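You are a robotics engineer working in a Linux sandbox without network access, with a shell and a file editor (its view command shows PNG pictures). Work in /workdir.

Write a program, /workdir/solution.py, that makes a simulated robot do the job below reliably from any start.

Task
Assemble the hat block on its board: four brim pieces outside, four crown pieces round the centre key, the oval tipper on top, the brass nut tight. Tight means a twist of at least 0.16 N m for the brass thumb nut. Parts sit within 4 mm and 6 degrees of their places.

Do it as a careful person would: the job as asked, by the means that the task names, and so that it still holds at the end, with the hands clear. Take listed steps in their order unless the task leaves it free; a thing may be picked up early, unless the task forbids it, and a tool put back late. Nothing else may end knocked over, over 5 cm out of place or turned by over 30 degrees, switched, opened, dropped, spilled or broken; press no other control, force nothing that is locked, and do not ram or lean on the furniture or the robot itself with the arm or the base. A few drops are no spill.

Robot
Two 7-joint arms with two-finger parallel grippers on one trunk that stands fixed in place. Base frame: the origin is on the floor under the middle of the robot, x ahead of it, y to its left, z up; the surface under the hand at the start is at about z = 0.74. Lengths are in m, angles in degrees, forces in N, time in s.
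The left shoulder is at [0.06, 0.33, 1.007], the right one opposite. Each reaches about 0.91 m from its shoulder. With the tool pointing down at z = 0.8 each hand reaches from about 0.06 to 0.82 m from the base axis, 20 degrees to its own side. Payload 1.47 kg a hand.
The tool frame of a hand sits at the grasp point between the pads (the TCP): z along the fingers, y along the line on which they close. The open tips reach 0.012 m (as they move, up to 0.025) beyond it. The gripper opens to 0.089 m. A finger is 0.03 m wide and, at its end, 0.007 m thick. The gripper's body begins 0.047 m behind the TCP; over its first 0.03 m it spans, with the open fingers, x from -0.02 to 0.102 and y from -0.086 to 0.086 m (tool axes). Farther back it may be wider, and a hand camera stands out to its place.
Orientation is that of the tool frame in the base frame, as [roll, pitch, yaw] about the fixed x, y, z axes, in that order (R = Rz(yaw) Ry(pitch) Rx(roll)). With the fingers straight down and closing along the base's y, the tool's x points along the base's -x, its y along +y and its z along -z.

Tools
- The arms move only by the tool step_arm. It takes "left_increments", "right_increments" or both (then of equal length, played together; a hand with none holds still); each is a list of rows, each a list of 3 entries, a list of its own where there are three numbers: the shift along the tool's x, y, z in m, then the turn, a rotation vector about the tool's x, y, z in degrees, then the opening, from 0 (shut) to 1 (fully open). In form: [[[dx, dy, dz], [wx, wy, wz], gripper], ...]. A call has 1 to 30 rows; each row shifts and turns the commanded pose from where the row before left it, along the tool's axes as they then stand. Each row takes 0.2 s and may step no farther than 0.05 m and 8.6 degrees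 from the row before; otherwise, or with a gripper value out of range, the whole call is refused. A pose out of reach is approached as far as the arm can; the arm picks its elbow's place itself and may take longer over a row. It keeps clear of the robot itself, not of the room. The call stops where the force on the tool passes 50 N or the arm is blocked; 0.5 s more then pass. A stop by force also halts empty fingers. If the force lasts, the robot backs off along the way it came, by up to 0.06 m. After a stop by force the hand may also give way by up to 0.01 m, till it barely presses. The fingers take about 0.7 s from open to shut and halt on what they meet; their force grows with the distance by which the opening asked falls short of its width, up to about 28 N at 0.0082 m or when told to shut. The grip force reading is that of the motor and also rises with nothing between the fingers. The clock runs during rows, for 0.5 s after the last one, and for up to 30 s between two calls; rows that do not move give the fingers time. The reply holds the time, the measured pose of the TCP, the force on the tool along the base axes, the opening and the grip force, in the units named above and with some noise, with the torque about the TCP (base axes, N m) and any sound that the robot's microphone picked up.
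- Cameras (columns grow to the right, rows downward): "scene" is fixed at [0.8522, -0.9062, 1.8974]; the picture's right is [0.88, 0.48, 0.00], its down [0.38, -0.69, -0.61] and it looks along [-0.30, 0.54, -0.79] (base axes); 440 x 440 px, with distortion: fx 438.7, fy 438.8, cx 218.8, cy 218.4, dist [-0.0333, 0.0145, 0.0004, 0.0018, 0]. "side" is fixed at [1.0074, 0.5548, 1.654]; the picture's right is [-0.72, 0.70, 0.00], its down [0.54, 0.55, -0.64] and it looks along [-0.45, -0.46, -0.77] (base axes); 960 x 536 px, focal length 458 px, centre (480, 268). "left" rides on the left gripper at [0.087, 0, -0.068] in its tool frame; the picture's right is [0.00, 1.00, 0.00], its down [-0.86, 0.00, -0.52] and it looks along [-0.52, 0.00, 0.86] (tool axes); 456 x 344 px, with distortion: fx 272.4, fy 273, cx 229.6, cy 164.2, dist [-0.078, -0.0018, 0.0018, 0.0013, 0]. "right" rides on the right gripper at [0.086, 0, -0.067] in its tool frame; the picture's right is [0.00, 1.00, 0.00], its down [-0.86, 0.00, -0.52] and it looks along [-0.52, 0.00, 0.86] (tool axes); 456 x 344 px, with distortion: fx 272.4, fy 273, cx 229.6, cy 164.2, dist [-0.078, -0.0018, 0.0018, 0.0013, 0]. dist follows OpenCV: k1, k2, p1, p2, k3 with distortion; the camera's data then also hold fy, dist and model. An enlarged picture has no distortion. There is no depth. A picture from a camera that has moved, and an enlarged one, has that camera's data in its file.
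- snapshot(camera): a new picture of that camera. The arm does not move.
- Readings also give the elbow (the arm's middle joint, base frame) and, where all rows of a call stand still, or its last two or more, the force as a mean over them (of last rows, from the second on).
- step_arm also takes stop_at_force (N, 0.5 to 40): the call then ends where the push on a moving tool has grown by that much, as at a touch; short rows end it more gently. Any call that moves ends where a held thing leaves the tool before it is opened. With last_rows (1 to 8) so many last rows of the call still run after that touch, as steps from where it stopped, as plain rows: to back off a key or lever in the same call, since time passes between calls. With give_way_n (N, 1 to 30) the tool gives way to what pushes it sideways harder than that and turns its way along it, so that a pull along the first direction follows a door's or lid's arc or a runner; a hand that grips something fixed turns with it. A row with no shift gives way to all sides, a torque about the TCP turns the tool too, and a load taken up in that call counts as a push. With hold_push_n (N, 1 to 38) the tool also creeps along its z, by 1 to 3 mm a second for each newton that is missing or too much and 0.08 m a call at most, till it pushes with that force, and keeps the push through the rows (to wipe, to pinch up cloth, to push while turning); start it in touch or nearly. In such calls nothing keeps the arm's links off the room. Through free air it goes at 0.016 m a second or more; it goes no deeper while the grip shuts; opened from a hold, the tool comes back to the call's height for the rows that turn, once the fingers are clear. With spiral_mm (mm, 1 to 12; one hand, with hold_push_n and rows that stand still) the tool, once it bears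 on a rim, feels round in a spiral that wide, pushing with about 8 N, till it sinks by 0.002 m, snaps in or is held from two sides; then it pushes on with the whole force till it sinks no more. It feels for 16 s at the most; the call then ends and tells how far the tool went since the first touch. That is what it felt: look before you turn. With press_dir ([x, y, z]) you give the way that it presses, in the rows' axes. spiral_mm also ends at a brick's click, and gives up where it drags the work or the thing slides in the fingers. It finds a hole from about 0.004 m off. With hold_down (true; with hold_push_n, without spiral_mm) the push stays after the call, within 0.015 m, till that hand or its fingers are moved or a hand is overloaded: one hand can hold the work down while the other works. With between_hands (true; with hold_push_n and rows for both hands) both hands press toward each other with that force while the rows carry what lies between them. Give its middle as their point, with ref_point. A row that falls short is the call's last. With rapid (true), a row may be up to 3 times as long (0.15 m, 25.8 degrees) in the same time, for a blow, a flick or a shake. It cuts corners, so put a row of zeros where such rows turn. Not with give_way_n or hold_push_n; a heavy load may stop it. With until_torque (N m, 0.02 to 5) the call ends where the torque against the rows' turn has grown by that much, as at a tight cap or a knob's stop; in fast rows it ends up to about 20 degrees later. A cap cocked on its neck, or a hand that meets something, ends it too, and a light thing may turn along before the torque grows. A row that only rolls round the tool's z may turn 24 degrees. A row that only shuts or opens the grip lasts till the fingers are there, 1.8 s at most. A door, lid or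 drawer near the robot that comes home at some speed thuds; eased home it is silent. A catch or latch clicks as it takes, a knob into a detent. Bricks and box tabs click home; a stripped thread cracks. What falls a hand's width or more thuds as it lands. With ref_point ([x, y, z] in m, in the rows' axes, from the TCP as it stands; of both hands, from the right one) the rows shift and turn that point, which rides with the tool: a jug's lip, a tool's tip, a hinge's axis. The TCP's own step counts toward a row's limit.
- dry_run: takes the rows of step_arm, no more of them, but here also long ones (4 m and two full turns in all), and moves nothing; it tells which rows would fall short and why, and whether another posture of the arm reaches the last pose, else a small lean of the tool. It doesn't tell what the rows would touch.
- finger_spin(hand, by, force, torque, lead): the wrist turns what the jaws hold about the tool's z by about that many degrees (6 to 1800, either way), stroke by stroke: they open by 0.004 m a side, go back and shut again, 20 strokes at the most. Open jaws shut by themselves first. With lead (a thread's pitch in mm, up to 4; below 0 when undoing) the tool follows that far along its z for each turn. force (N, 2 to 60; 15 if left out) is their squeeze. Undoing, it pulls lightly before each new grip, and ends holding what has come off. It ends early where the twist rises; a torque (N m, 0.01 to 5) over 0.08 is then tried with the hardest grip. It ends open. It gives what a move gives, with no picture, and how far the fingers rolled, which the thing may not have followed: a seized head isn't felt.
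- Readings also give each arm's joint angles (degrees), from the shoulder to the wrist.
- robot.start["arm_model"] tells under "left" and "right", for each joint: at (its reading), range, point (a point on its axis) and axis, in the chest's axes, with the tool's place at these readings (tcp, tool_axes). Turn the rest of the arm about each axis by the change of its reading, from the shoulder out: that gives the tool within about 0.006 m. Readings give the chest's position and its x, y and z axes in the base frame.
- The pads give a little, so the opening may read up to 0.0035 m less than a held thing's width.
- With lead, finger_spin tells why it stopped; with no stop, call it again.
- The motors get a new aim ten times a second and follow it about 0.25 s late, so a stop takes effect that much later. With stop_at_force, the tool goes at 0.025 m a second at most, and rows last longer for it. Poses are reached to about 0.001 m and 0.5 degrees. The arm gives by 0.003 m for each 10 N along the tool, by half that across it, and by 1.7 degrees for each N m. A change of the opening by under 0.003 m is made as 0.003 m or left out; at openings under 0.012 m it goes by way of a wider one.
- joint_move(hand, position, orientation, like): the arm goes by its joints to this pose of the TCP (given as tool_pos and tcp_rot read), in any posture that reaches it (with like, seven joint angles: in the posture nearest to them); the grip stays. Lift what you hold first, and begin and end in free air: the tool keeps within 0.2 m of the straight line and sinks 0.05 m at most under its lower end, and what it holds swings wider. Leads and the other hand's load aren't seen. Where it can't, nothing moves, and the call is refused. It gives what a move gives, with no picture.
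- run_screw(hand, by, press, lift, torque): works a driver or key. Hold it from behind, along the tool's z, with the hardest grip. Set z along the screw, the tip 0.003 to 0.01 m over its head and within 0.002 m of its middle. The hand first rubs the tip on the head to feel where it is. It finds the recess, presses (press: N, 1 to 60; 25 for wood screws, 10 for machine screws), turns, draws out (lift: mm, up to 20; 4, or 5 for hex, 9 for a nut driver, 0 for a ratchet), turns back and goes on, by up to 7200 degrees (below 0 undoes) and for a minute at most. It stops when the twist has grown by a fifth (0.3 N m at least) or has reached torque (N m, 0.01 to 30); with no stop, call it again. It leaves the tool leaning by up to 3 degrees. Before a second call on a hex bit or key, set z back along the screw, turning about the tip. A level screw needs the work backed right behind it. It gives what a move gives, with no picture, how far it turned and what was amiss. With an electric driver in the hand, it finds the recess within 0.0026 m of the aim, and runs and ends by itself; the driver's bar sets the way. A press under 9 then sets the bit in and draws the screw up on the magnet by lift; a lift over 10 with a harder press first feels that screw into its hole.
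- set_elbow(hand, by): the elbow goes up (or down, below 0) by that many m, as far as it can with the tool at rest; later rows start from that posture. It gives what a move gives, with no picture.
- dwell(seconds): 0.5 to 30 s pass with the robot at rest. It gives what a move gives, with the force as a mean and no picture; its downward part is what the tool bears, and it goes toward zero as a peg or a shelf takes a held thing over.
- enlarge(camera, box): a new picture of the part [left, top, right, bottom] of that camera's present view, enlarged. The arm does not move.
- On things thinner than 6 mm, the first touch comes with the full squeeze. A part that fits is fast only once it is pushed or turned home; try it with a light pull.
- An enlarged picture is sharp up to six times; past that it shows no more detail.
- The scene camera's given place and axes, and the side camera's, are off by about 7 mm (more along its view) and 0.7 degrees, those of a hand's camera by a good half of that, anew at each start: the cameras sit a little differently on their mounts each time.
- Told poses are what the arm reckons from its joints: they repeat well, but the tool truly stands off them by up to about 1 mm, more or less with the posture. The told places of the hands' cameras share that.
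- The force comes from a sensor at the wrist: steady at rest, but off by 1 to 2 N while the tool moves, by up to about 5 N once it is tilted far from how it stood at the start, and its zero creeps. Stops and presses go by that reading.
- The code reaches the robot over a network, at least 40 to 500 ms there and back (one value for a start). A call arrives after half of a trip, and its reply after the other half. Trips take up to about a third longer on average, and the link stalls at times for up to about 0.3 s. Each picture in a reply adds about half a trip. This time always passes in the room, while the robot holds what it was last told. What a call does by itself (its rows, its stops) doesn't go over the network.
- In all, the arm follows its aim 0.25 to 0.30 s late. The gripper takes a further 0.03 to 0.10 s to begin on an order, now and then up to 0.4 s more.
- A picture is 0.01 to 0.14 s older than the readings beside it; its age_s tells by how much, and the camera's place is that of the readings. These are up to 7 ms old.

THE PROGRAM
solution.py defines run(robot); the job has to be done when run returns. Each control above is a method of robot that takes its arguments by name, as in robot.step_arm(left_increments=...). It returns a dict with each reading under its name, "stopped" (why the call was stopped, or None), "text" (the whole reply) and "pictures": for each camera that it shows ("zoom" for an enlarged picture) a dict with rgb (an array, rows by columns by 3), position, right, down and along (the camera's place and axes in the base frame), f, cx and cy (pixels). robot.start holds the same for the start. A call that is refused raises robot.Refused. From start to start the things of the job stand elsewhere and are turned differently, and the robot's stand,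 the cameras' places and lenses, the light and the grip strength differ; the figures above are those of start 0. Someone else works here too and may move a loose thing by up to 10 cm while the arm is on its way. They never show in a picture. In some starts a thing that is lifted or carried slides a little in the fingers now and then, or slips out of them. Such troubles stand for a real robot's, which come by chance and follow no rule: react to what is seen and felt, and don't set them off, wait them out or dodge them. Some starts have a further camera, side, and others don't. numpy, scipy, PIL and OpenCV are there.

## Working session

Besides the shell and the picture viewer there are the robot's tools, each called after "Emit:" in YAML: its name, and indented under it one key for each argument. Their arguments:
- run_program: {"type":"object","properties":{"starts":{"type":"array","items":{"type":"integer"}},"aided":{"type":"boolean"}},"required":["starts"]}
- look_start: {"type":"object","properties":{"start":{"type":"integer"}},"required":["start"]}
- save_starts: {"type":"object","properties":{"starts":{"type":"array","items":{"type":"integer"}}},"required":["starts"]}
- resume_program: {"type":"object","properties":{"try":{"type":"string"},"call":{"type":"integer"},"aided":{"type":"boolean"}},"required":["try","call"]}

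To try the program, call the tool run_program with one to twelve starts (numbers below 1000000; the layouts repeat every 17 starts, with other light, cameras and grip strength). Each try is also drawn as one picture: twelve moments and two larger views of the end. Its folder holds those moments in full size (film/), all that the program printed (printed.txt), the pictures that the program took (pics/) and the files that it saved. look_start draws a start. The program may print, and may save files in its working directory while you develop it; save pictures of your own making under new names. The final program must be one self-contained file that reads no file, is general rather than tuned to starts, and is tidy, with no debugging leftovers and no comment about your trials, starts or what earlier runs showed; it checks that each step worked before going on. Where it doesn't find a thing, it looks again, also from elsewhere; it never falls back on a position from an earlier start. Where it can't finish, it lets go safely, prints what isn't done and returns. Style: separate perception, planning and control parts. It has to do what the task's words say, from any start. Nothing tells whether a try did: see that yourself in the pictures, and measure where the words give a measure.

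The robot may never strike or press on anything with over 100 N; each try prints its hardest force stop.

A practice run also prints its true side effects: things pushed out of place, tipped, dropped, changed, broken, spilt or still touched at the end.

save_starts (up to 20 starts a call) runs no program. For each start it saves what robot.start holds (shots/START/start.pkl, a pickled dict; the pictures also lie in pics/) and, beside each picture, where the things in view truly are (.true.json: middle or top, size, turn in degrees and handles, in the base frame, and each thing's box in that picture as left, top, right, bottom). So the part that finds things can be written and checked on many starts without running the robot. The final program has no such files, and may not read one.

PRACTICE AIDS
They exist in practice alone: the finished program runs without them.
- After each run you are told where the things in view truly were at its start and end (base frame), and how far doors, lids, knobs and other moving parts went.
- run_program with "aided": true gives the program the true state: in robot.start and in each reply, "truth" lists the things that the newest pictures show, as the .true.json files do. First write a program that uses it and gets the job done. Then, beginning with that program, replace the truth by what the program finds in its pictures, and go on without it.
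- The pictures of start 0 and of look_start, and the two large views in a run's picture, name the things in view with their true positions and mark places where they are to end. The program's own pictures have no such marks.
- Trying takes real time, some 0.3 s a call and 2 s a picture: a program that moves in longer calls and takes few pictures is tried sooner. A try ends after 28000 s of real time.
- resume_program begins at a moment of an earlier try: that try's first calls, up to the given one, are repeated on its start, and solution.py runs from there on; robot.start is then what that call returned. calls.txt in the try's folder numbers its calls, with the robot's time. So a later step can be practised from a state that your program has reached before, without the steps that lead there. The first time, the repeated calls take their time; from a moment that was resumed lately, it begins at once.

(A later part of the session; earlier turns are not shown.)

View /workdir/m1.png

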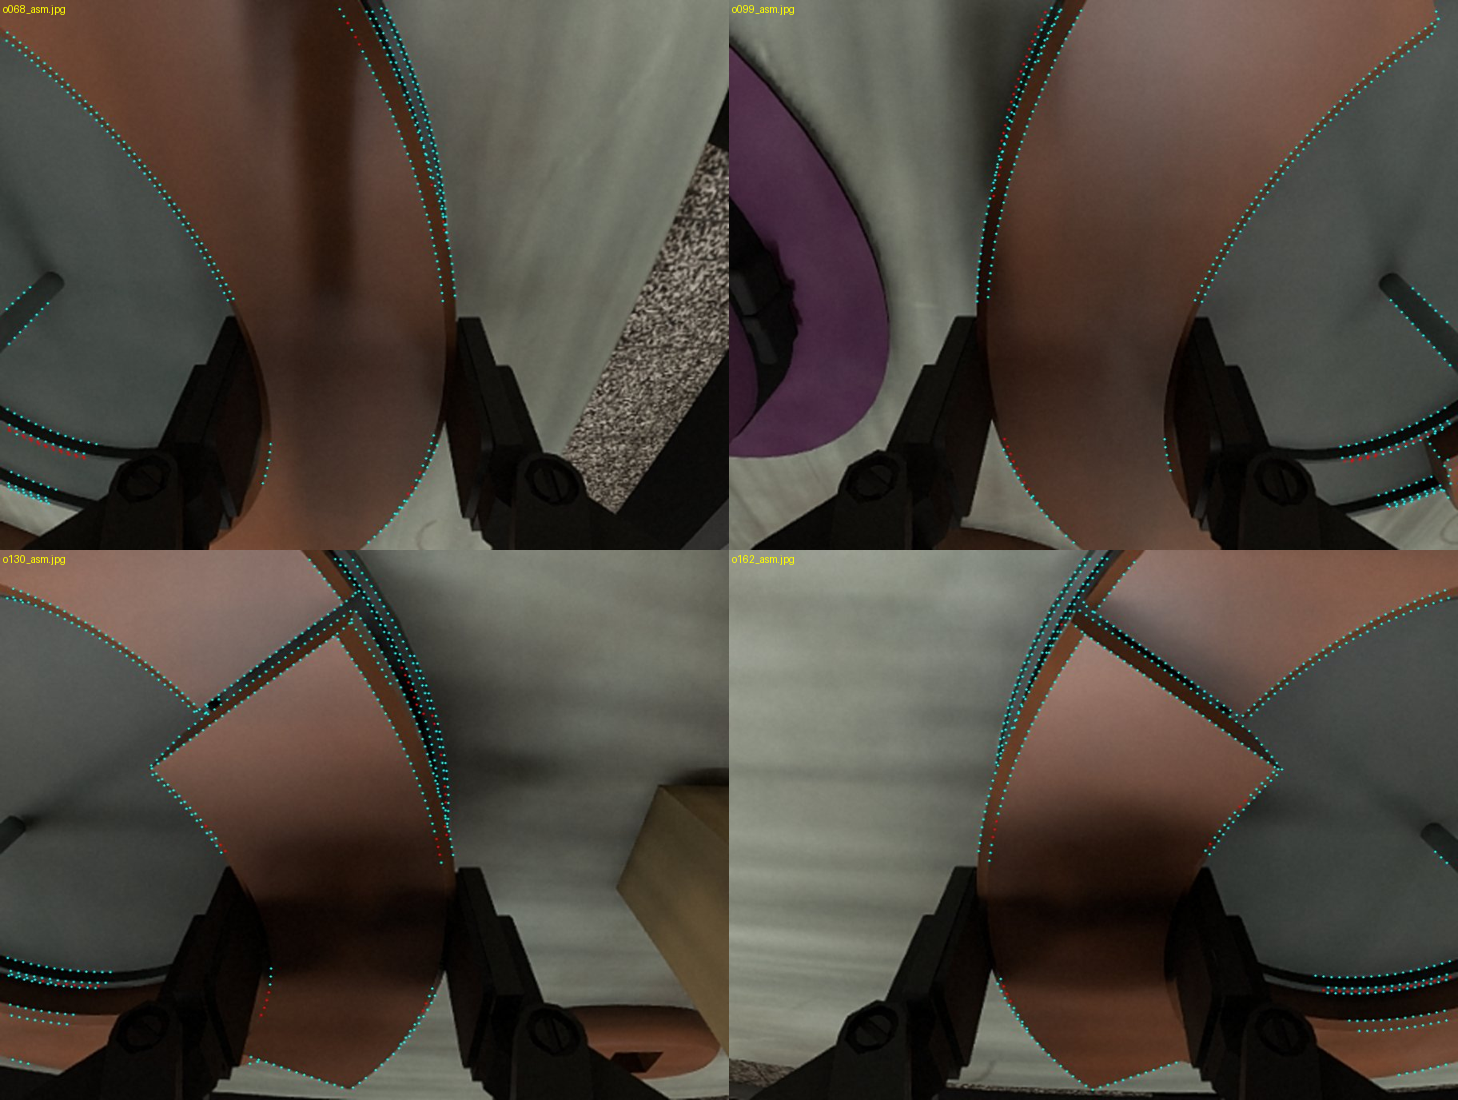

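View /workdir/runs/009_start1/o189_asm.jpg

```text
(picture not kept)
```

```bash
cd /workdir; wc -l src/*.py dev/*.py; cat src/0_head.py src/1_geometry.py
```

```text
    27 src/0_head.py
   339 src/1_geometry.py
   546 src/2_perception.py
   320 src/3_planning.py
   173 src/4_control.py
   178 src/5_job.py
    54 dev/base.py
    35 dev/col.py
    98 dev/debug.py
    14 dev/dm.py
   113 dev/fit0.py
    36 dev/g1.py
    13 dev/g2.py
    22 dev/g3.py
    53 dev/g4.py
    28 dev/g5.py
    21 dev/g6.py
    33 dev/g7.py
    15 dev/g8.py
    21 dev/g9.py
    52 dev/gather.py
    44 dev/lib.py
    15 dev/mont.py
    15 dev/pk.py
     5 dev/t1.py
    21 dev/t2.py
     3 dev/t3.py
    26 dev/t4.py
    14 dev/t5.py
  2334 total
"""Assembles the hat block: brim pieces, crown pieces, centre key, tipper and thumb nut.

The file has five parts: geometry (models of the things and of the gripper), perception
(finding and measuring them in pictures), planning (grips, paths and viewpoints), control
(moving the arms) and the job itself. Lengths are in metres and poses are 4x4 matrices.
"""
import copy
import itertools
from functools import cached_property, lru_cache

import cv2
import numpy as np
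from scipy.ndimage import gaussian_filter1d
from scipy.optimize import minimize
from scipy.spatial import ConvexHull
from scipy.spatial.transform import Rotation

MM = 0.001
DEG = np.pi / 180
UP = np.array([0.0, 0.0, 1.0])
HANDS = ("left", "right")
TABLE_Z = 0.74


class Trouble(Exception):
    """A step did not work; the scene has to be looked at again before going on."""


# ======================================================================================
# Geometry
# ======================================================================================

def unit(v):
    return v / np.maximum(np.linalg.norm(v, axis=-1, keepdims=True), 1e-12)


def wrap(angle):
    return (angle + np.pi) % (2 * np.pi) - np.pi


def make_pose(position=(0, 0, 0), turn=(0, 0, 0)):
    """The pose with this position and rotation vector."""
    pose = np.eye(4)
    pose[:3, :3] = cv2.Rodrigues(np.array(turn, float))[0]
    pose[:3, 3] = position
    return pose


def flat_pose(x, y, z, yaw):
    return make_pose((x, y, z), (0, 0, yaw))


def inverse(pose):
    result = np.eye(4)
    result[:3, :3] = pose[:3, :3].T
    result[:3, 3] = -pose[:3, :3].T @ pose[:3, 3]
    return result


def apply(pose, points):
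    return np.asarray(points) @ pose[:3, :3].T + pose[:3, 3]


def shifted(pose, shift):
    return make_pose(shift) @ pose


def turned(pose, turn, pivot):
    """The pose turned by a rotation vector (base axes) about a point."""
    return make_pose(pivot, turn) @ make_pose(-np.asarray(pivot)) @ pose


def turn_between(start, end):
    """The rotation vector, in base axes, that turns one pose's axes into the other's."""
    return Rotation.from_matrix(end[:3, :3] @ start[:3, :3].T).as_rotvec()


def pose_gap(first, second):
    """The distance and the angle between two poses."""
    return (np.linalg.norm(first[:3, 3] - second[:3, 3]),
            np.linalg.norm(turn_between(first, second)))


def yaw_of(pose):
    return np.arctan2(pose[1, 0], pose[0, 0])


def lean_of(pose):
    return np.arccos(np.clip(pose[2, 2], -1, 1))


def tool_pose(position, yaw, pitch=0.0, roll=0.0):
    """A downward tool with its camera side towards yaw; pitch swings the fingers that way."""
    return (make_pose(position, (0, 0, yaw)) @ make_pose(turn=(np.pi, 0, 0))
            @ make_pose(turn=(0, pitch, 0)) @ make_pose(turn=(roll, 0, 0)))


def split_turn(pose):
    """A downward tool's yaw, and the rotation vector (tool axes) that tilts it from upright."""
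    axis = np.cross(-UP, pose[:3, 2])
    tilt = make_pose(turn=unit(axis) * np.arctan2(np.linalg.norm(axis), -pose[2, 2]))
    upright = inverse(tilt) @ pose
    return yaw_of(upright), upright[:3, :3].T @ turn_between(np.eye(4), tilt)


def oval(a, b, count=72, span=None, power=2.0):
    """Points on a (super)ellipse, all round or over a span of its parameter."""
    t = np.linspace(*span, count) if span else np.arange(count) * 2 * np.pi / count
    c, s = np.cos(t), np.sin(t)
    return np.c_[a * np.sign(c) * abs(c) ** (2 / power), b * np.sign(s) * abs(s) ** (2 / power)]


def rectangle(a, b):
    return np.array([[a, b], [-a, b], [-a, -b], [a, -b]], float)


def level(outline, z):
    """An outline given in millimetres, as points in metres at that height."""
    return np.c_[outline, np.full(len(outline), z)] * MM


def loft(rings, below=-UP, above=UP):
    """The edges of a surface through closed rings: both ends and both neighbouring normals."""
    here = np.array(rings)
    ahead = np.roll(here, -1, axis=1)
    sides = unit(np.cross(ahead[1:] - here[:-1], here[1:] - ahead[:-1]))
    size = (1,) + here.shape[1:]
    faces = np.concatenate([np.broadcast_to(below, size), sides, np.broadcast_to(above, size)])
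    round_edges = np.stack([here, ahead, faces[:-1], faces[1:]], axis=2)
    up_edges = np.stack([here[:-1], here[1:], sides, np.roll(sides, 1, axis=1)], axis=2)
    return np.r_[round_edges.reshape(-1, 4, 3), up_edges.reshape(-1, 4, 3)]


def split_edges(edges, longest):
    counts = np.ceil(np.linalg.norm(edges[:, 1] - edges[:, 0], axis=1) / longest).astype(int)
    result = np.repeat(edges, counts, axis=0)
    step = (result[:, 1] - result[:, 0]) / np.repeat(counts, counts)[:, None]
    result[:, 0] += step * np.concatenate([np.arange(count) for count in counts])[:, None]
    result[:, 1] = result[:, 0] + step
    return result


class Solid:
    """A union of convex hulls, for clearances and lines of sight."""

    def __init__(self, clouds, spacing=4 * MM):
        hulls = [ConvexHull(np.reshape(cloud, (-1, 3))) for cloud in clouds]
        self.planes = [np.unique(hull.equations.round(6), axis=0) for hull in hulls]
        self.corners = [hull.points[hull.vertices] for hull in hulls]
        self.vertices = np.concatenate(self.corners)
        self.low, self.high = self.vertices.min(axis=0), self.vertices.max(axis=0)
        self.middle = (self.low + self.high) / 2
        self.radius = np.linalg.norm(self.vertices - self.middle, axis=1).max()
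        self.skin = self._skin(hulls, spacing)

    @staticmethod
    def _skin(hulls, spacing):
        points = [hull.points[hull.vertices] for hull in hulls]
        for triangle in (t for hull in hulls for t in hull.points[hull.simplices]):
            count = int(np.ptp(triangle, axis=0).max() / spacing * 1.5) + 1
            i, j = np.triu_indices(count + 1)
            points.append(np.c_[i, j - i, count - j] @ triangle / count)
        points = np.concatenate(points)
        return points[np.unique(np.round(points / spacing), axis=0, return_index=True)[1]]

    def distance(self, points):
        """How far the points are outside at least; negative inside."""
        return np.min([(points @ p[:, :3].T + p[:, 3]).max(axis=1) for p in self.planes], axis=0)

    def hides(self, points, eye, grow):
        """Which points the solid, grown by a margin, hides from the eye."""
        hidden = np.zeros(len(points), bool)
        rays = points - eye
        miss = np.linalg.norm(np.cross(unit(rays), self.middle - eye), axis=1)
        near = np.flatnonzero(miss < self.radius + max(grow, 0))
        for planes in self.planes if len(near) else ():
            speed = rays[near] @ planes[:, :3].T
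            speed[speed == 0] = 1e-12
            crossing = (grow - planes[:, :3] @ eye - planes[:, 3]) / speed
            enters = np.where(speed < 0, crossing, 0).max(axis=1)
            leaves = np.where(speed > 0, crossing, 1).min(axis=1)
            hidden[near] |= np.maximum(enters, 0) < np.minimum(leaves, 1)
        return hidden


class Shape(Solid):
    """A kind of thing. Its frame is at the middle of its underside, turned as on the board."""

    def __init__(self, name, colour, edges, clouds, seat=(0, 0, 0), period=360, crease=35):
        super().__init__(clouds)
        self.name, self.colour = name, colour
        self.seat, self.period = np.array(seat) * MM, period * DEG
        self.edges = split_edges(edges, 6 * MM)
        start, end, first, second = self.edges.transpose(1, 0, 2)
        self.creased = (first * second).sum(axis=1) < np.cos(crease * DEG)
        self.convex = (np.cross(first, second) * (end - start)).sum(axis=1) < 1e-9
        self.height = self.high[2]


FLOOR, LIP_TOP, SPINDLE_TOP = 20.3, 27.3, 154.0
CROWN_PROFILE = ((0, 1.0), (25, 0.998), (50, 0.99), (70, 0.961), (84, 0.901), (94, 0.802), (100, 0.66))
BRIM_INNER, BRIM_WIDTH = np.array([102.6, 86.6]), 49.9


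def board_shape():
    def lip(a, b, width):
        profile = ((width, FLOOR), (width, LIP_TOP - 1), (width - 1, LIP_TOP), (1, LIP_TOP),
                   (0, LIP_TOP - 1), (0, FLOOR))
        rings = [level(oval(a + out, b + out, 96), z) for out, z in profile]
        return loft(rings, below=UP)[:96 * len(rings)]

    def rod(*profile):
        return [level(oval(radius, radius, 24), z) for radius, z in profile]

    spindle = rod((4, FLOOR + 8), (4, SPINDLE_TOP - 1), (3, SPINDLE_TOP))
    edges = np.r_[lip(153.55, 137.55, 4.25)[96:], lip(98, 82, 3.55), loft(spindle)[24:]]
    plate = [level(oval(159, 143, 32), z) for z in (0, LIP_TOP)]
    return Shape("board", "dark", edges, [plate, spindle], period=180)


def brim_shape(name, span, seat):
    def rings(count):
        def band(inset, z):
            outer = oval(*(BRIM_INNER + BRIM_WIDTH - inset), count, span)
            inner = oval(*(BRIM_INNER + inset), count, span)
            return level(np.r_[outer, inner[::-1]] - seat, z)
        return np.array([band(0, 0), band(0, 20), band(3, 23)])

    count = int((span[1] - span[0]) / (14 * DEG)) + 2
    coarse = rings(count)
    clouds = [coarse[:, [i, i + 1, -1 - i, -2 - i]] for i in range(count - 1)]
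    return Shape(name, "red", loft(rings(25)), clouds, (*seat, FLOOR))


def crown_shape(name, outline, seat):
    def rings(count):
        return [level(outline(97 * s, 81 * s, count) - seat, z) for z, s in CROWN_PROFILE]
    return Shape(name, "wood", loft(rings(25)), [rings(11)], (*seat, FLOOR))


def long_crown_outline(a, b, count):
    end = np.arcsin(27.5 / b)
    return oval(a, b, count, (end, np.pi - end))


def short_crown_outline(a, b, count):
    end = np.arcsin(27 / b)
    return np.r_[oval(a, b, count // 2, (-end, end)), [[30.5, 27], [30.5, -27]]]


def key_shape():
    body = [level(rectangle(30, 27), z) for z in (0, 100)]
    tenon = [level(rectangle(14.8, 10.8), z) for z in (100, 117)]
    bore = loft([level(oval(4.6, 4.6, 24), z) for z in (117, 110)], below=UP)[:24]
    edges = np.r_[loft(body), loft(tenon, below=UP), bore]
    return Shape("centre key", "wood", edges, [body, tenon], (0, 0, FLOOR), 180)


def tipper_shape():
    def rings(count):
        profile = ((0, 0), (0, 12.5), (1.8, 17.5), (5.8, 20.9))
        return [level(oval(62 - inset, 26 - inset, count, power=2.66), z) for inset, z in profile]
    slot = loft([level(rectangle(15.6, 11.6), z) for z in (20.9, 0)], below=UP)[:4]
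    return Shape("tipper", "red", np.r_[loft(rings(72)), slot], [rings(20)], (0, 0, FLOOR + 100), 180, 28)


def nut_shape():
    def rings(count):
        profile = ((18.6, 0), (18.6, 17.5), (16.4, 20.3))
        return [level(oval(radius, radius, count), z) for radius, z in profile]
    return Shape("thumb nut", "brass", loft(rings(48)), [rings(16)], (0, 0, FLOOR + 121), 10)


def hat_shape():
    brim = [level(oval(132, 132, 20), z) for z in (0, 16)]
    crown = [level(oval(97, 97, 20), z) for z in (0, 106)]
    return Shape("hat", "purple", loft(brim), [brim, crown], period=10)


BOARD = board_shape()
LONG_BRIM = brim_shape("long brim piece", (34.02 * DEG, 145.98 * DEG), (0, 100))
SHORT_BRIM = brim_shape("short brim piece", (-33.48 * DEG, 33.48 * DEG), (120, 0))
SHORT_CROWN = crown_shape("short crown piece", short_crown_outline, (62, 0))
LONG_CROWN = crown_shape("long crown piece", long_crown_outline, (0, 51))
KEY = key_shape()
TIPPER = tipper_shape()
NUT = nut_shape()
HAT = hat_shape()
PARTS = (LONG_BRIM, LONG_BRIM, SHORT_BRIM, SHORT_BRIM, SHORT_CROWN, SHORT_CROWN,
         LONG_CROWN, LONG_CROWN, KEY, TIPPER, NUT)

FULL_GAP = 0.089
PAD_HALF_WIDTH = 0.015
CAMERA_IN_TOOL = np.array([0.087, 0.0, -0.068])
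CAMERA_LEAN = 31.1 * DEG


def tip_reach(gap):
    """How far the fingertips stand beyond the TCP; they swing forward as they shut."""
    return np.sqrt(0.055 ** 2 - (gap / 2 - 0.009) ** 2) - 0.03004


def gripper_solid(gap):
    return _gripper_solid(round(gap / (2 * MM)) * 2)


@lru_cache(maxsize=None)
def _gripper_solid(gap):
    def slab(*points):
        return np.array([(s * x, y, z) for x, y, z in points for s in (1, -1)]) * MM

    pad, tip = gap / 2, tip_reach(gap * MM) / MM
    bend = (73 + 0.38 * (gap - 55), -53 - 0.2 * (gap - 55))
    pivot = [(7, pad + 31, tip - 56), (7, pad + 22, tip - 66)]
    finger = slab((15.3, pad, tip), (15.3, pad + 7.5, tip), (9.5, pad + 13.5, tip - 9),
                  (15.3, pad, tip - 39), (15.3, pad + 7.5, tip - 39), *pivot)
    inner_link = slab((14.5, pad + 5, tip - 40), (14.5, pad + 16.5, tip - 42), (14.5, 18, -60), (14.5, 32, -60))
    outer_link = slab(*pivot, (7, *bend), (7, 50, -80))
    palm = np.r_[level(oval(19, 47, 16, power=4), -47), level(oval(22, 52.5, 16, power=4), -56),
                 level(oval(37, 50, 16, power=3), -150)]
    wrist = [level(oval(48, 56, 12), z) for z in (-150, -260)]
    box = [level(rectangle(13, 16) - (42, 0), z) for z in (-79, -122)]
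    camera = np.r_[level(rectangle(6, 14) + (96, 0), -62), level(rectangle(19, 14) + (91, 0), -75),
                   level(rectangle(19, 14) + (91, 0), -102)]
    stalk = slab((8, 84, -86), (8, 90, -98), (8, 30, -116), (8, 30, -132))[:, [1, 0, 2]]
    jaws = [part * (1, side, 1) for part in (finger, inner_link, outer_link) for side in (1, -1)]
    solid = Solid(jaws + [palm, wrist, box, camera, stalk], spacing=3 * MM)
    solid.skin = solid.skin[solid.skin[:, 2] > -0.125]
    solid.in_view = solid.corners[:len(jaws) + 1]
    return solid


class Thing:
    """A thing in the scene, at its last measured pose."""

    def __init__(self, shape, pose):
        self.shape, self.pose = shape, pose

    @property
    def middle(self):
        return apply(self.pose, self.shape.middle)

    @property
    def corners(self):
        return apply(self.pose, self.shape.vertices)

    @property
    def skin(self):
        return apply(self.pose, self.shape.skin)

    def offset_from(self, pose):
        """How far the thing's middle is from where that pose would have it, and how far it is turned."""
        turns = np.arange(0, 2 * np.pi - 0.01, self.shape.period)
        angle = min(pose_gap(self.pose, pose @ flat_pose(0, 0, 0, turn))[1] for turn in turns)
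        return np.linalg.norm(self.middle - apply(pose, self.shape.middle)), angle

    def distance(self, points, limit=0.03):
        """The least distance of any of the points from the thing, up to a limit."""
        local = apply(inverse(self.pose), points)
        near = ((local > self.shape.low - limit) & (local < self.shape.high + limit)).all(axis=1)
        return min(limit, self.shape.distance(local[near]).min()) if near.any() else limit

    def hides(self, points, eye, grow):
        to_local = inverse(self.pose)
        return self.shape.hides(apply(to_local, points), apply(to_local, eye), grow)
```

```bash
cd /workdir; cat src/2_perception.py | head -420
```

```text
# ======================================================================================
# Perception
# ======================================================================================

class Camera:
    """What has been learnt about a camera: how it sits on its mount, and the table's tint in it."""

    def __init__(self):
        self.offset = np.eye(4)
        self.tint = None


class View:
    """A picture and the place that it was taken from."""

    def __init__(self, camera, picture, gripper=None):
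        axes = np.array([picture["right"], picture["down"], picture["along"]]).T
        self.camera, self.rgb, self.gripper = camera, picture["rgb"], gripper
        self.told = make_pose(picture["position"], Rotation.from_matrix(axes).as_rotvec())
        self.offset = np.eye(4)
        self.focal = np.array([picture["f"], picture.get("fy", picture["f"])])
        self.centre = np.array([picture["cx"], picture["cy"]])
        self.lens = np.array(picture.get("dist", np.zeros(5)))
        self.size = np.array(self.rgb.shape[1::-1])
        self.tone = cv2.GaussianBlur(np.sqrt(self.rgb.astype(np.float32) + 12), (0, 0), 0.8)

    @property
    def pose(self):
        return self.told @ self.camera.offset @ self.offset

    def project(self, points):
        local = apply(inverse(self.pose), points)
        flat = np.clip(local[:, :2] / np.maximum(local[:, 2:], 1e-4), -1.4, 1.4)
        x, y = flat.T
        k1, k2, p1, p2 = self.lens[:4]
        square = x * x + y * y
        skew = np.c_[2 * p1 * x * y + p2 * (square + 2 * x * x), p1 * (square + 2 * y * y) + 2 * p2 * x * y]
        return (flat * (1 + k1 * square + k2 * square ** 2)[:, None] + skew) * self.focal + self.centre

    def cover(self, clouds):
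        """The mask of the pixels that convex clouds of points cover."""
        mask = np.zeros(self.rgb.shape[:2], np.uint8)
        for cloud in clouds:
            cv2.fillConvexPoly(mask, cv2.convexHull(self.project(cloud).round().astype(np.int32)), 1)
        return mask

    def box_round(self, points):
        """The part of the picture that holds the points, or None if that is most of it or none of it."""
        pixels = self.project(points)
        low, high = np.maximum(pixels.min(axis=0) - 15, 0), np.minimum(pixels.max(axis=0) + 15, self.size)
        share = max(((high - low) / self.size).max(), 0.25)
        if (high - low).min() < 20 or share > 0.75:
            return None
        low = np.clip((low + high - share * self.size) / 2, 0, (1 - share) * self.size)
        return [int(side) for side in (*low, *(low + share * self.size))]

    def read(self, image, pixels):
        column, row = np.clip(pixels.round().astype(int), 0, self.size - 1).T
        return image[row, column]

    @cached_property
    def clear(self):
        """The mask of the pixels away from the picture's border and from the fingers."""
        mask = np.ones(self.rgb.shape[:2], np.uint8)
        if self.gripper:
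            fingers = self.cover(apply(self.gripper.pose, cloud) for cloud in self.gripper.shape.in_view)
            margin = int(self.focal[0] * 0.025)
            mask -= cv2.dilate(fingers, cv2.getStructuringElement(cv2.MORPH_ELLIPSE, (2 * margin + 1,) * 2))
        mask[:4], mask[-4:], mask[:, :4], mask[:, -4:] = 0, 0, 0, 0
        return mask > 0

    @cached_property
    def tints(self):
        """Redness, yellowness and brightness of each pixel, on logarithmic scales."""
        red, green, blue = np.log(cv2.GaussianBlur(self.rgb.astype(np.float32), (0, 0), 1.1) + 4).transpose(2, 0, 1)
        return np.dstack([red - green, green - blue, green])

    @cached_property
    def colours(self):
        """A mask for each kind of surface, judged against the table's own tint."""
        red, yellow, light = (self.tints - self.camera.tint).transpose(2, 0, 1)
        lit = light > -2.0
        golden = lit & (yellow > 0.11) & (yellow > 0.85 * red)
        masks = {"red": lit & (red > 0.17) & (yellow > -0.1) & (yellow <= 0.85 * red),
                 "wood": golden & (red > 0.05), "brass": golden,
                 "purple": (red > 0.2) & (yellow < -0.22)}
        plain = ~np.any(list(masks.values()), axis=0)
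        masks["dark"] = plain & (cv2.GaussianBlur(red + yellow + 0.15 * light, (0, 0), 2) < -0.095)
        masks["table"] = plain & ~masks["dark"]
        return masks


def table_tint(views):
    """The usual tint of the bright, nearly grey pixels where these views show the table."""
    spots = np.mgrid[0.25:0.85:0.005, -0.55:0.55:0.005, TABLE_Z:TABLE_Z + 1].reshape(3, -1).T
    tints = []
    for view in views:
        pixels = view.project(spots)
        tints.append(view.read(view.tints, pixels[view.read(view.clear, pixels)]))
    tints = np.concatenate(tints)
    grey = tints[np.linalg.norm(tints[:, :2] - np.median(tints[:, :2], axis=0), axis=1) < 0.12]
    return np.median(grey[grey[:, 2] >= np.percentile(grey[:, 2], 35)], axis=0)


class Contour:
    """Points on the edges that a thing should show in a view, and the picture's edges near them."""

    STEP = 0.5

    def __init__(self, view, thing, others, reach, spacing=5):
        self.view, self.thing = view, thing
        points, tangents = self._sample(spacing)
        pixels = view.project(points)
        shown = np.flatnonzero(view.read(view.clear, pixels))
        shown = shown[~self._hidden(points[shown], others)]
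        self.points, self.pixels = points[shown], pixels[shown]
        slopes = np.stack([view.project(self.points + 1e-5 * axis) - self.pixels for axis in np.eye(3)], 2) / 1e-5
        self.along = unit(np.einsum("nij,nj->ni", slopes, tangents[shown]))
        self.across = self.along[:, ::-1] * (1, -1)
        self.gradient = np.einsum("ni,nij->nj", self.across, slopes)
        self.scale = np.linalg.norm(self.gradient, axis=1)
        self.reach = np.maximum(2.0, reach * self.scale)
        span = int(min(self.reach.max(initial=2), 90)) + 1
        self.offsets = np.arange(-span, span + self.STEP, self.STEP)
        self.strength = self._profiles() if len(shown) else np.zeros((0, len(self.offsets)))

    def _sample(self, spacing):
        shape, pose = self.thing.shape, self.thing.pose
        start, end, first, second = shape.edges.transpose(1, 0, 2)
        sight = unit(apply(inverse(pose), self.view.pose[:3, 3]) - start)
        facing = np.c_[(first * sight).sum(axis=1), (second * sight).sum(axis=1)]
        front = facing > 0
        outline = shape.convex & (front[:, 0] != front[:, 1])
        chosen = outline | (shape.creased & (facing > 0.08).all(axis=1))
        start, end = apply(pose, start[chosen]), apply(pose, end[chosen])
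        lengths = np.minimum(np.linalg.norm(self.view.project(end) - self.view.project(start), axis=1), 100)
        run = np.r_[0, np.cumsum(lengths)]
        marks = np.arange(spacing / 2, run[-1], spacing)
        index = np.searchsorted(run, marks) - 1
        tangents = (end - start)[index]
        return start[index] + tangents * ((marks - run[index]) / lengths[index])[:, None], tangents

    def _hidden(self, points, others):
        eye = self.view.pose[:3, 3]
        hidden = np.zeros(len(points), bool) if self.thing.shape is BOARD else self.thing.hides(points, eye, -MM)
        for other in others:
            if other is not self.thing:
                hidden |= other.hides(points, eye, 0.2 * MM)
        return hidden

    def _profiles(self):
        """The contrast across the edge at each offset from where the model has it."""
        steps = np.r_[self.offsets[0] - self.STEP, self.offsets, self.offsets[-1] + self.STEP]
        lines = self.pixels[:, None] + steps[:, None] * self.across[:, None]
        tones = sum(cv2.remap(self.view.tone, (lines + side * self.along[:, None]).astype(np.float32), None,
                              cv2.INTER_LINEAR, borderMode=cv2.BORDER_REPLICATE) for side in (-2, 0, 2)) / 3
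        return np.linalg.norm(tones[:, 2:] - tones[:, :-2], axis=2)

    def matches(self):
        """For each point the offset of the likeliest edge in pixels, and how clear that edge is."""
        before, here, after = self.strength[:, :-2], self.strength[:, 1:-1], self.strength[:, 2:]
        nearness = np.exp(-2 * (self.offsets[1:-1] / self.reach[:, None]) ** 2)
        peaks = (here >= before) & (here > after) & (here > 0.12) & (nearness > 0.1)
        best = (peaks * np.minimum(here, 1) ** 0.7 * nearness).argmax(axis=1)
        pick = np.arange(len(best)), best
        bend = np.minimum(before[pick] - 2 * here[pick] + after[pick], -1e-9)
        offsets = self.offsets[1:-1][best] + peaks[pick] * self.STEP * (before[pick] - after[pick]) / (2 * bend)
        return offsets, peaks[pick] * np.minimum(here[pick] / 0.4, 1)

    def support(self):
        """For each point, how well a clear edge lies right on it."""
        offsets, clarity = self.matches()
        return clarity * np.exp(-0.5 * (offsets / np.maximum(0.7, 0.5 * MM * self.scale)) ** 2)

    def rates(self, frame):
        """How fast the points cross their edges as the thing shifts and turns in a frame's axes."""
        moments = np.cross(self.points - frame[:3, 3], self.gradient)
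        return np.c_[self.gradient @ frame[:3, :3], moments @ frame[:3, :3]]


class Freedom:
    """Lets a fit move things together; spread is what is expected of each shift (mm) and turn (degrees)."""

    def __init__(self, members, frame, spread):
        self.members, self.frame = members, frame
        self.spread = np.maximum(spread, 1e-4) * np.repeat([MM, DEG], 3)
        self.moved = np.zeros(6)

    def rates(self, contour):
        return contour.rates(self.frame) if contour.thing in self.members else None

    def move(self, step):
        change = self.frame @ make_pose(step[:3], step[3:]) @ inverse(self.frame)
        for thing in self.members:
            thing.pose = change @ thing.pose
        self.frame = shifted(self.frame, self.frame[:3, :3] @ step[:3])


class CameraFreedom(Freedom):
    """Lets a fit move a camera on its mount, or the camera of a single view."""

    def __init__(self, owner, spread):
        super().__init__([owner], None, spread)

    def rates(self, contour):
        view = contour.view
        return -contour.rates(view.pose) if self.members[0] in (view, view.camera) else None

    def move(self, step):
        self.members[0].offset = self.members[0].offset @ make_pose(step[:3], step[3:])


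def sliding(things, shift=20, turn=15):
    """The freedom of things that stand on a level surface and move as one."""
    return Freedom(things, make_pose(things[0].middle), (shift, shift, 0, 0, 0, turn))


def contours_of(views, things, others, reach, spacing=5):
    contours = [Contour(view, thing, others, reach, spacing) for view in views for thing in things
                if in_sight(view, thing)]
    return [contour for contour in contours if len(contour.points)]


def in_sight(view, thing):
    pixels = view.project(thing.corners)
    return (pixels.max(axis=0) > 0).all() and (pixels.min(axis=0) < view.size).all()


def sweep(views, things, others, freedom, axes, spans, counts):
    """Tries a grid of moves along some of a freedom's axes and makes the one that meets most edges."""
    ticks = [np.linspace(-span, span, count) for span, count in zip(spans, counts)]
    moves = np.stack(np.meshgrid(*ticks), -1).reshape(-1, len(axes))
    levers = np.where(np.array(axes) < 3, 1, max(thing.shape.radius for thing in things))
    reach = np.linalg.norm(spans * levers)
    blur = (np.array(spans) * levers / (np.array(counts) - 1)).max()
    scores = np.zeros(len(moves))
    for contour in contours_of(views, things, others, reach, spacing=9):
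        width = max(blur * np.median(contour.scale) / contour.STEP, 0.5)
        strength = gaussian_filter1d(np.tanh(contour.strength / 0.7), width, axis=1)
        shifts = freedom.rates(contour)[:, axes] @ moves.T
        index = np.clip((shifts - contour.offsets[0]) / contour.STEP + 0.5, 0, len(contour.offsets) - 1)
        scores += np.take_along_axis(strength, index.astype(int), axis=1).sum(axis=0)
    step = np.zeros(6)
    step[list(axes)] = moves[np.argmax(scores - 1e-6 * np.abs(moves).sum(axis=1))]
    freedom.move(step)


def fit(views, things, others, freedoms, reaches):
    """Moves things and cameras until the things' edges lie on those in the pictures.

    Edges are looked for within each of the reaches (mm) in turn. Returns the covariance of the moves.
    """
    stiffness = np.concatenate([freedom.spread for freedom in freedoms]) ** -2.0
    system = np.diag(stiffness)
    for reach in reaches:
        contours = contours_of(views, things, others, reach * MM)
        if not contours:
            break
        rates = np.concatenate([
            np.hstack([np.zeros((len(contour.points), 6)) if block is None else block
                       for block in (freedom.rates(contour) for freedom in freedoms)])
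            for contour in contours])
        offsets, clarity = np.hstack([contour.matches() for contour in contours])
        width = np.concatenate([contour.reach for contour in contours])
        moved = np.concatenate([freedom.moved for freedom in freedoms])
        step = np.zeros(len(moved))
        for tolerance in (0.6, 0.5, 0.4, 0.35, 0.3, 0.3):
            misses = (offsets - rates @ step) / (tolerance * width)
            weights = clarity / (1 + misses ** 2) ** 2 / (0.5 * width) ** 2
            system = rates.T @ (rates * weights[:, None]) + np.diag(stiffness)
            step = np.linalg.solve(system, rates.T @ (weights * offsets) - stiffness * moved)
        for freedom, part in zip(freedoms, step.reshape(-1, 6)):
            freedom.move(part)
            freedom.moved += part
    return np.linalg.inv(system)


def agreement(views, thing, others):
    """The share of a thing's edges that the views confirm, and how many points that rests on."""
    supports = [contour.support() for contour in contours_of(views, [thing], others, 1 * MM)]
    supports = np.concatenate(supports + [[]])
    return supports.sum() / max(len(supports), 1), len(supports)


def colour_share(views, thing, others):
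    """The share of the thing's place in the views that has its colour."""
    hits = total = 0
    for view in views:
        points = thing.skin[::len(thing.shape.skin) // 300 + 1]
        points += 2 * MM * unit(thing.middle - points)
        shown = view.read(view.clear, view.project(points))
        for other in others:
            if other is not thing and other.shape is not BOARD and shown.any():
                shown &= ~other.hides(points, view.pose[:3, 3], 0)
        hits += view.read(view.colours[thing.shape.colour], view.project(points[shown])).sum()
        total += shown.sum()
    return hits / max(total, 1)


class TableMap:
    """The table as seen from above, put together from several views."""

    CELL = 3 * MM

    def __init__(self, views, low=(0.08, -0.8), high=(1.1, 0.8)):
        self.views = views
        self.cells = np.mgrid[low[0]:high[0]:self.CELL, low[1]:high[1]:self.CELL].transpose(1, 2, 0)
        self.pixels = {}

    def _seen_at(self, height):
        if height not in self.pixels:
            spots = np.c_[self.cells.reshape(-1, 2), np.full(self.cells.size // 2, TABLE_Z + height)]
            self.pixels[height] = [view.project(spots).astype(np.float32) for view in self.views]
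        return self.pixels[height]

    def layer(self, colours, heights, known=()):
        """The share of views that show these colours at all the heights over each cell, and where any looks."""
        hits = looks = np.zeros(self.cells.size // 2)
        for number, view in enumerate(self.views):
            mask = np.any([view.colours[colour] for colour in colours], axis=0)
            taken = view.cover(apply(thing.pose, cloud) for thing in known for cloud in thing.shape.corners)
            clear = view.clear & (cv2.dilate(taken, np.ones((5, 5), np.uint8)) == 0)
            pixels = [self._seen_at(height)[number] for height in heights]
            seen = np.all([view.read(clear, at) for at in pixels], axis=0)
            hits = hits + (seen & np.all([view.read(mask, at) for at in pixels], axis=0))
            looks = looks + seen
        size = self.cells.shape[:2]
        return (hits / np.maximum(looks, 1)).reshape(size).astype(np.float32), (looks > 0).reshape(size)

    def candidates(self, shape, stance, known=(), most=8):
        """Likely poses, best first, of a shape that rests on the table in this stance."""
        top = apply(stance, shape.vertices)[:, 2].max()
        heights = {BOARD: (0.018,), HAT: (0.012,)}.get(shape, (0.003, round(0.45 * top, 2), round(0.8 * top, 2)))
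        colours = ("dark", "red", "wood") if shape is BOARD else (shape.colour,)
        layer, seen = self.layer(colours, heights, known)
        around = 1 - self.layer(("table",), heights, known)[0] * seen if shape is BOARD else layer
        half = int(np.linalg.norm(apply(stance, shape.vertices)[:, :2], axis=1).max() / self.CELL) + 6
        spots = np.mgrid[-half:half + 1, -half:half + 1].reshape(2, -1).T * self.CELL
        inside = np.all([shape.distance(apply(inverse(stance), np.c_[spots, np.full(len(spots), height)])) < 0
                         for height in heights], axis=0).reshape(2 * half + 1, -1).astype(np.float32)
        rim = cv2.dilate(inside, cv2.getStructuringElement(cv2.MORPH_ELLIPSE, (9, 9))) - inside
        period = shape.period if lean_of(stance) < 0.1 else 2 * np.pi
        found = []
        for yaw in np.arange(0, period - 0.01, 10 * DEG):
            spin = cv2.getRotationMatrix2D((half, half), yaw / DEG, 1)
            body, border = (cv2.warpAffine(mask / mask.sum(), spin, mask.shape) for mask in (inside, rim))
            score = cv2.filter2D(layer, -1, body) - 0.7 * cv2.filter2D(around, -1, border)
            peaks = np.argwhere((score > 0.25) & (score >= cv2.dilate(score, np.ones((15, 15), np.uint8))))
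            found += [(score[i, j], *self.cells[i, j], yaw) for i, j in peaks]
        kept = []
        for score, x, y, yaw in sorted(found, reverse=True):
            alike = (np.hypot(x - a, y - b) < 0.035 and abs(wrap((yaw - c) * 2 * np.pi / period)) * period
                     < 2 * np.pi * 50 * DEG for _, a, b, c in kept)
            if len(kept) < most and not any(alike):
                kept.append((score, x, y, yaw))
        return [(score, flat_pose(x, y, TABLE_Z, yaw) @ stance) for score, x, y, yaw in kept]


def wobbles(views, shift=0.2, turn=0.03):
    """Each view's own small error of place, which comes from the arm's posture."""
    return [CameraFreedom(view, (shift,) * 3 + (turn,) * 3) for view in views]


def overlaps(thing, others):
    points = thing.skin[::5]
    return any(other is not thing and other.distance(points) < -6 * MM for other in others)


def guess_things(views, shapes):
    """Rough poses of upright things from their colours alone."""
    table, found = TableMap(views), []
    for shape in dict.fromkeys(shapes):
        wanted = shapes.count(shape)
        for score, pose in table.candidates(shape, np.eye(4)):
            thing = Thing(shape, pose)
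            if wanted and score > 0.5 and not overlaps(thing, found):
                found.append(thing)
                wanted -= 1
    return found


def sureness(views, thing, others):
    """How well the views bear out a thing's pose, 0 to 1; None where they hardly show its place."""
    share, points = agreement(views, thing, others)
    if points < 12:
        return None
    return share * min(1, colour_share(views, thing, others) / (0.5 if thing.shape is BOARD else 0.75))


def settle(views, group, others, span=8 * MM, turn=10 * DEG):
    """Fits things that stand on a level surface, as one body, to the views from a pose nearby."""
    freedom = sliding(group, turn=15 if group[0].shape.period > 1 else 0)
    count = 2 * int(span / (1.6 * MM)) + 1
    sweep(views, group, others, freedom, (0, 1, 5), (span, span, turn), (count, count, 11))
    fit(views, group, others, [freedom], (2.5, 1.5, 1))


SEARCH_ORDER = ((BOARD, HAT, LONG_BRIM, LONG_CROWN), (SHORT_BRIM, SHORT_CROWN, KEY), (TIPPER, NUT))


def find_things(views, shapes, known=(), stances=lambda shape: [np.eye(4)]):
    """Looks on the table for things of these shapes, large ones first, other than the known ones."""
    table, wanted, found = TableMap(views), list(shapes), []
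    for group in SEARCH_ORDER:
        others, trials = [*known, *found], []
        for shape, stance in ((shape, stance) for shape in group if shape in wanted for stance in stances(shape)):
            for score, pose in table.candidates(shape, stance, others, most=14 if shape is SHORT_CROWN else 7):
                thing = Thing(shape, pose)
                if score > 0.4 and not overlaps(thing, others):
                    if shape is not HAT:
                        settle(views, [thing], others)
                        score *= sureness(views, thing, others) or 0
                    trials.append((score, thing))
        for score, thing in sorted(trials, key=lambda trial: -trial[0]):
            enough = 0.2 if thing.shape is BOARD else 0.3
            if score > enough and thing.shape in wanted and not overlaps(thing, found):
                found.append(thing)
                wanted.remove(thing.shape)
```

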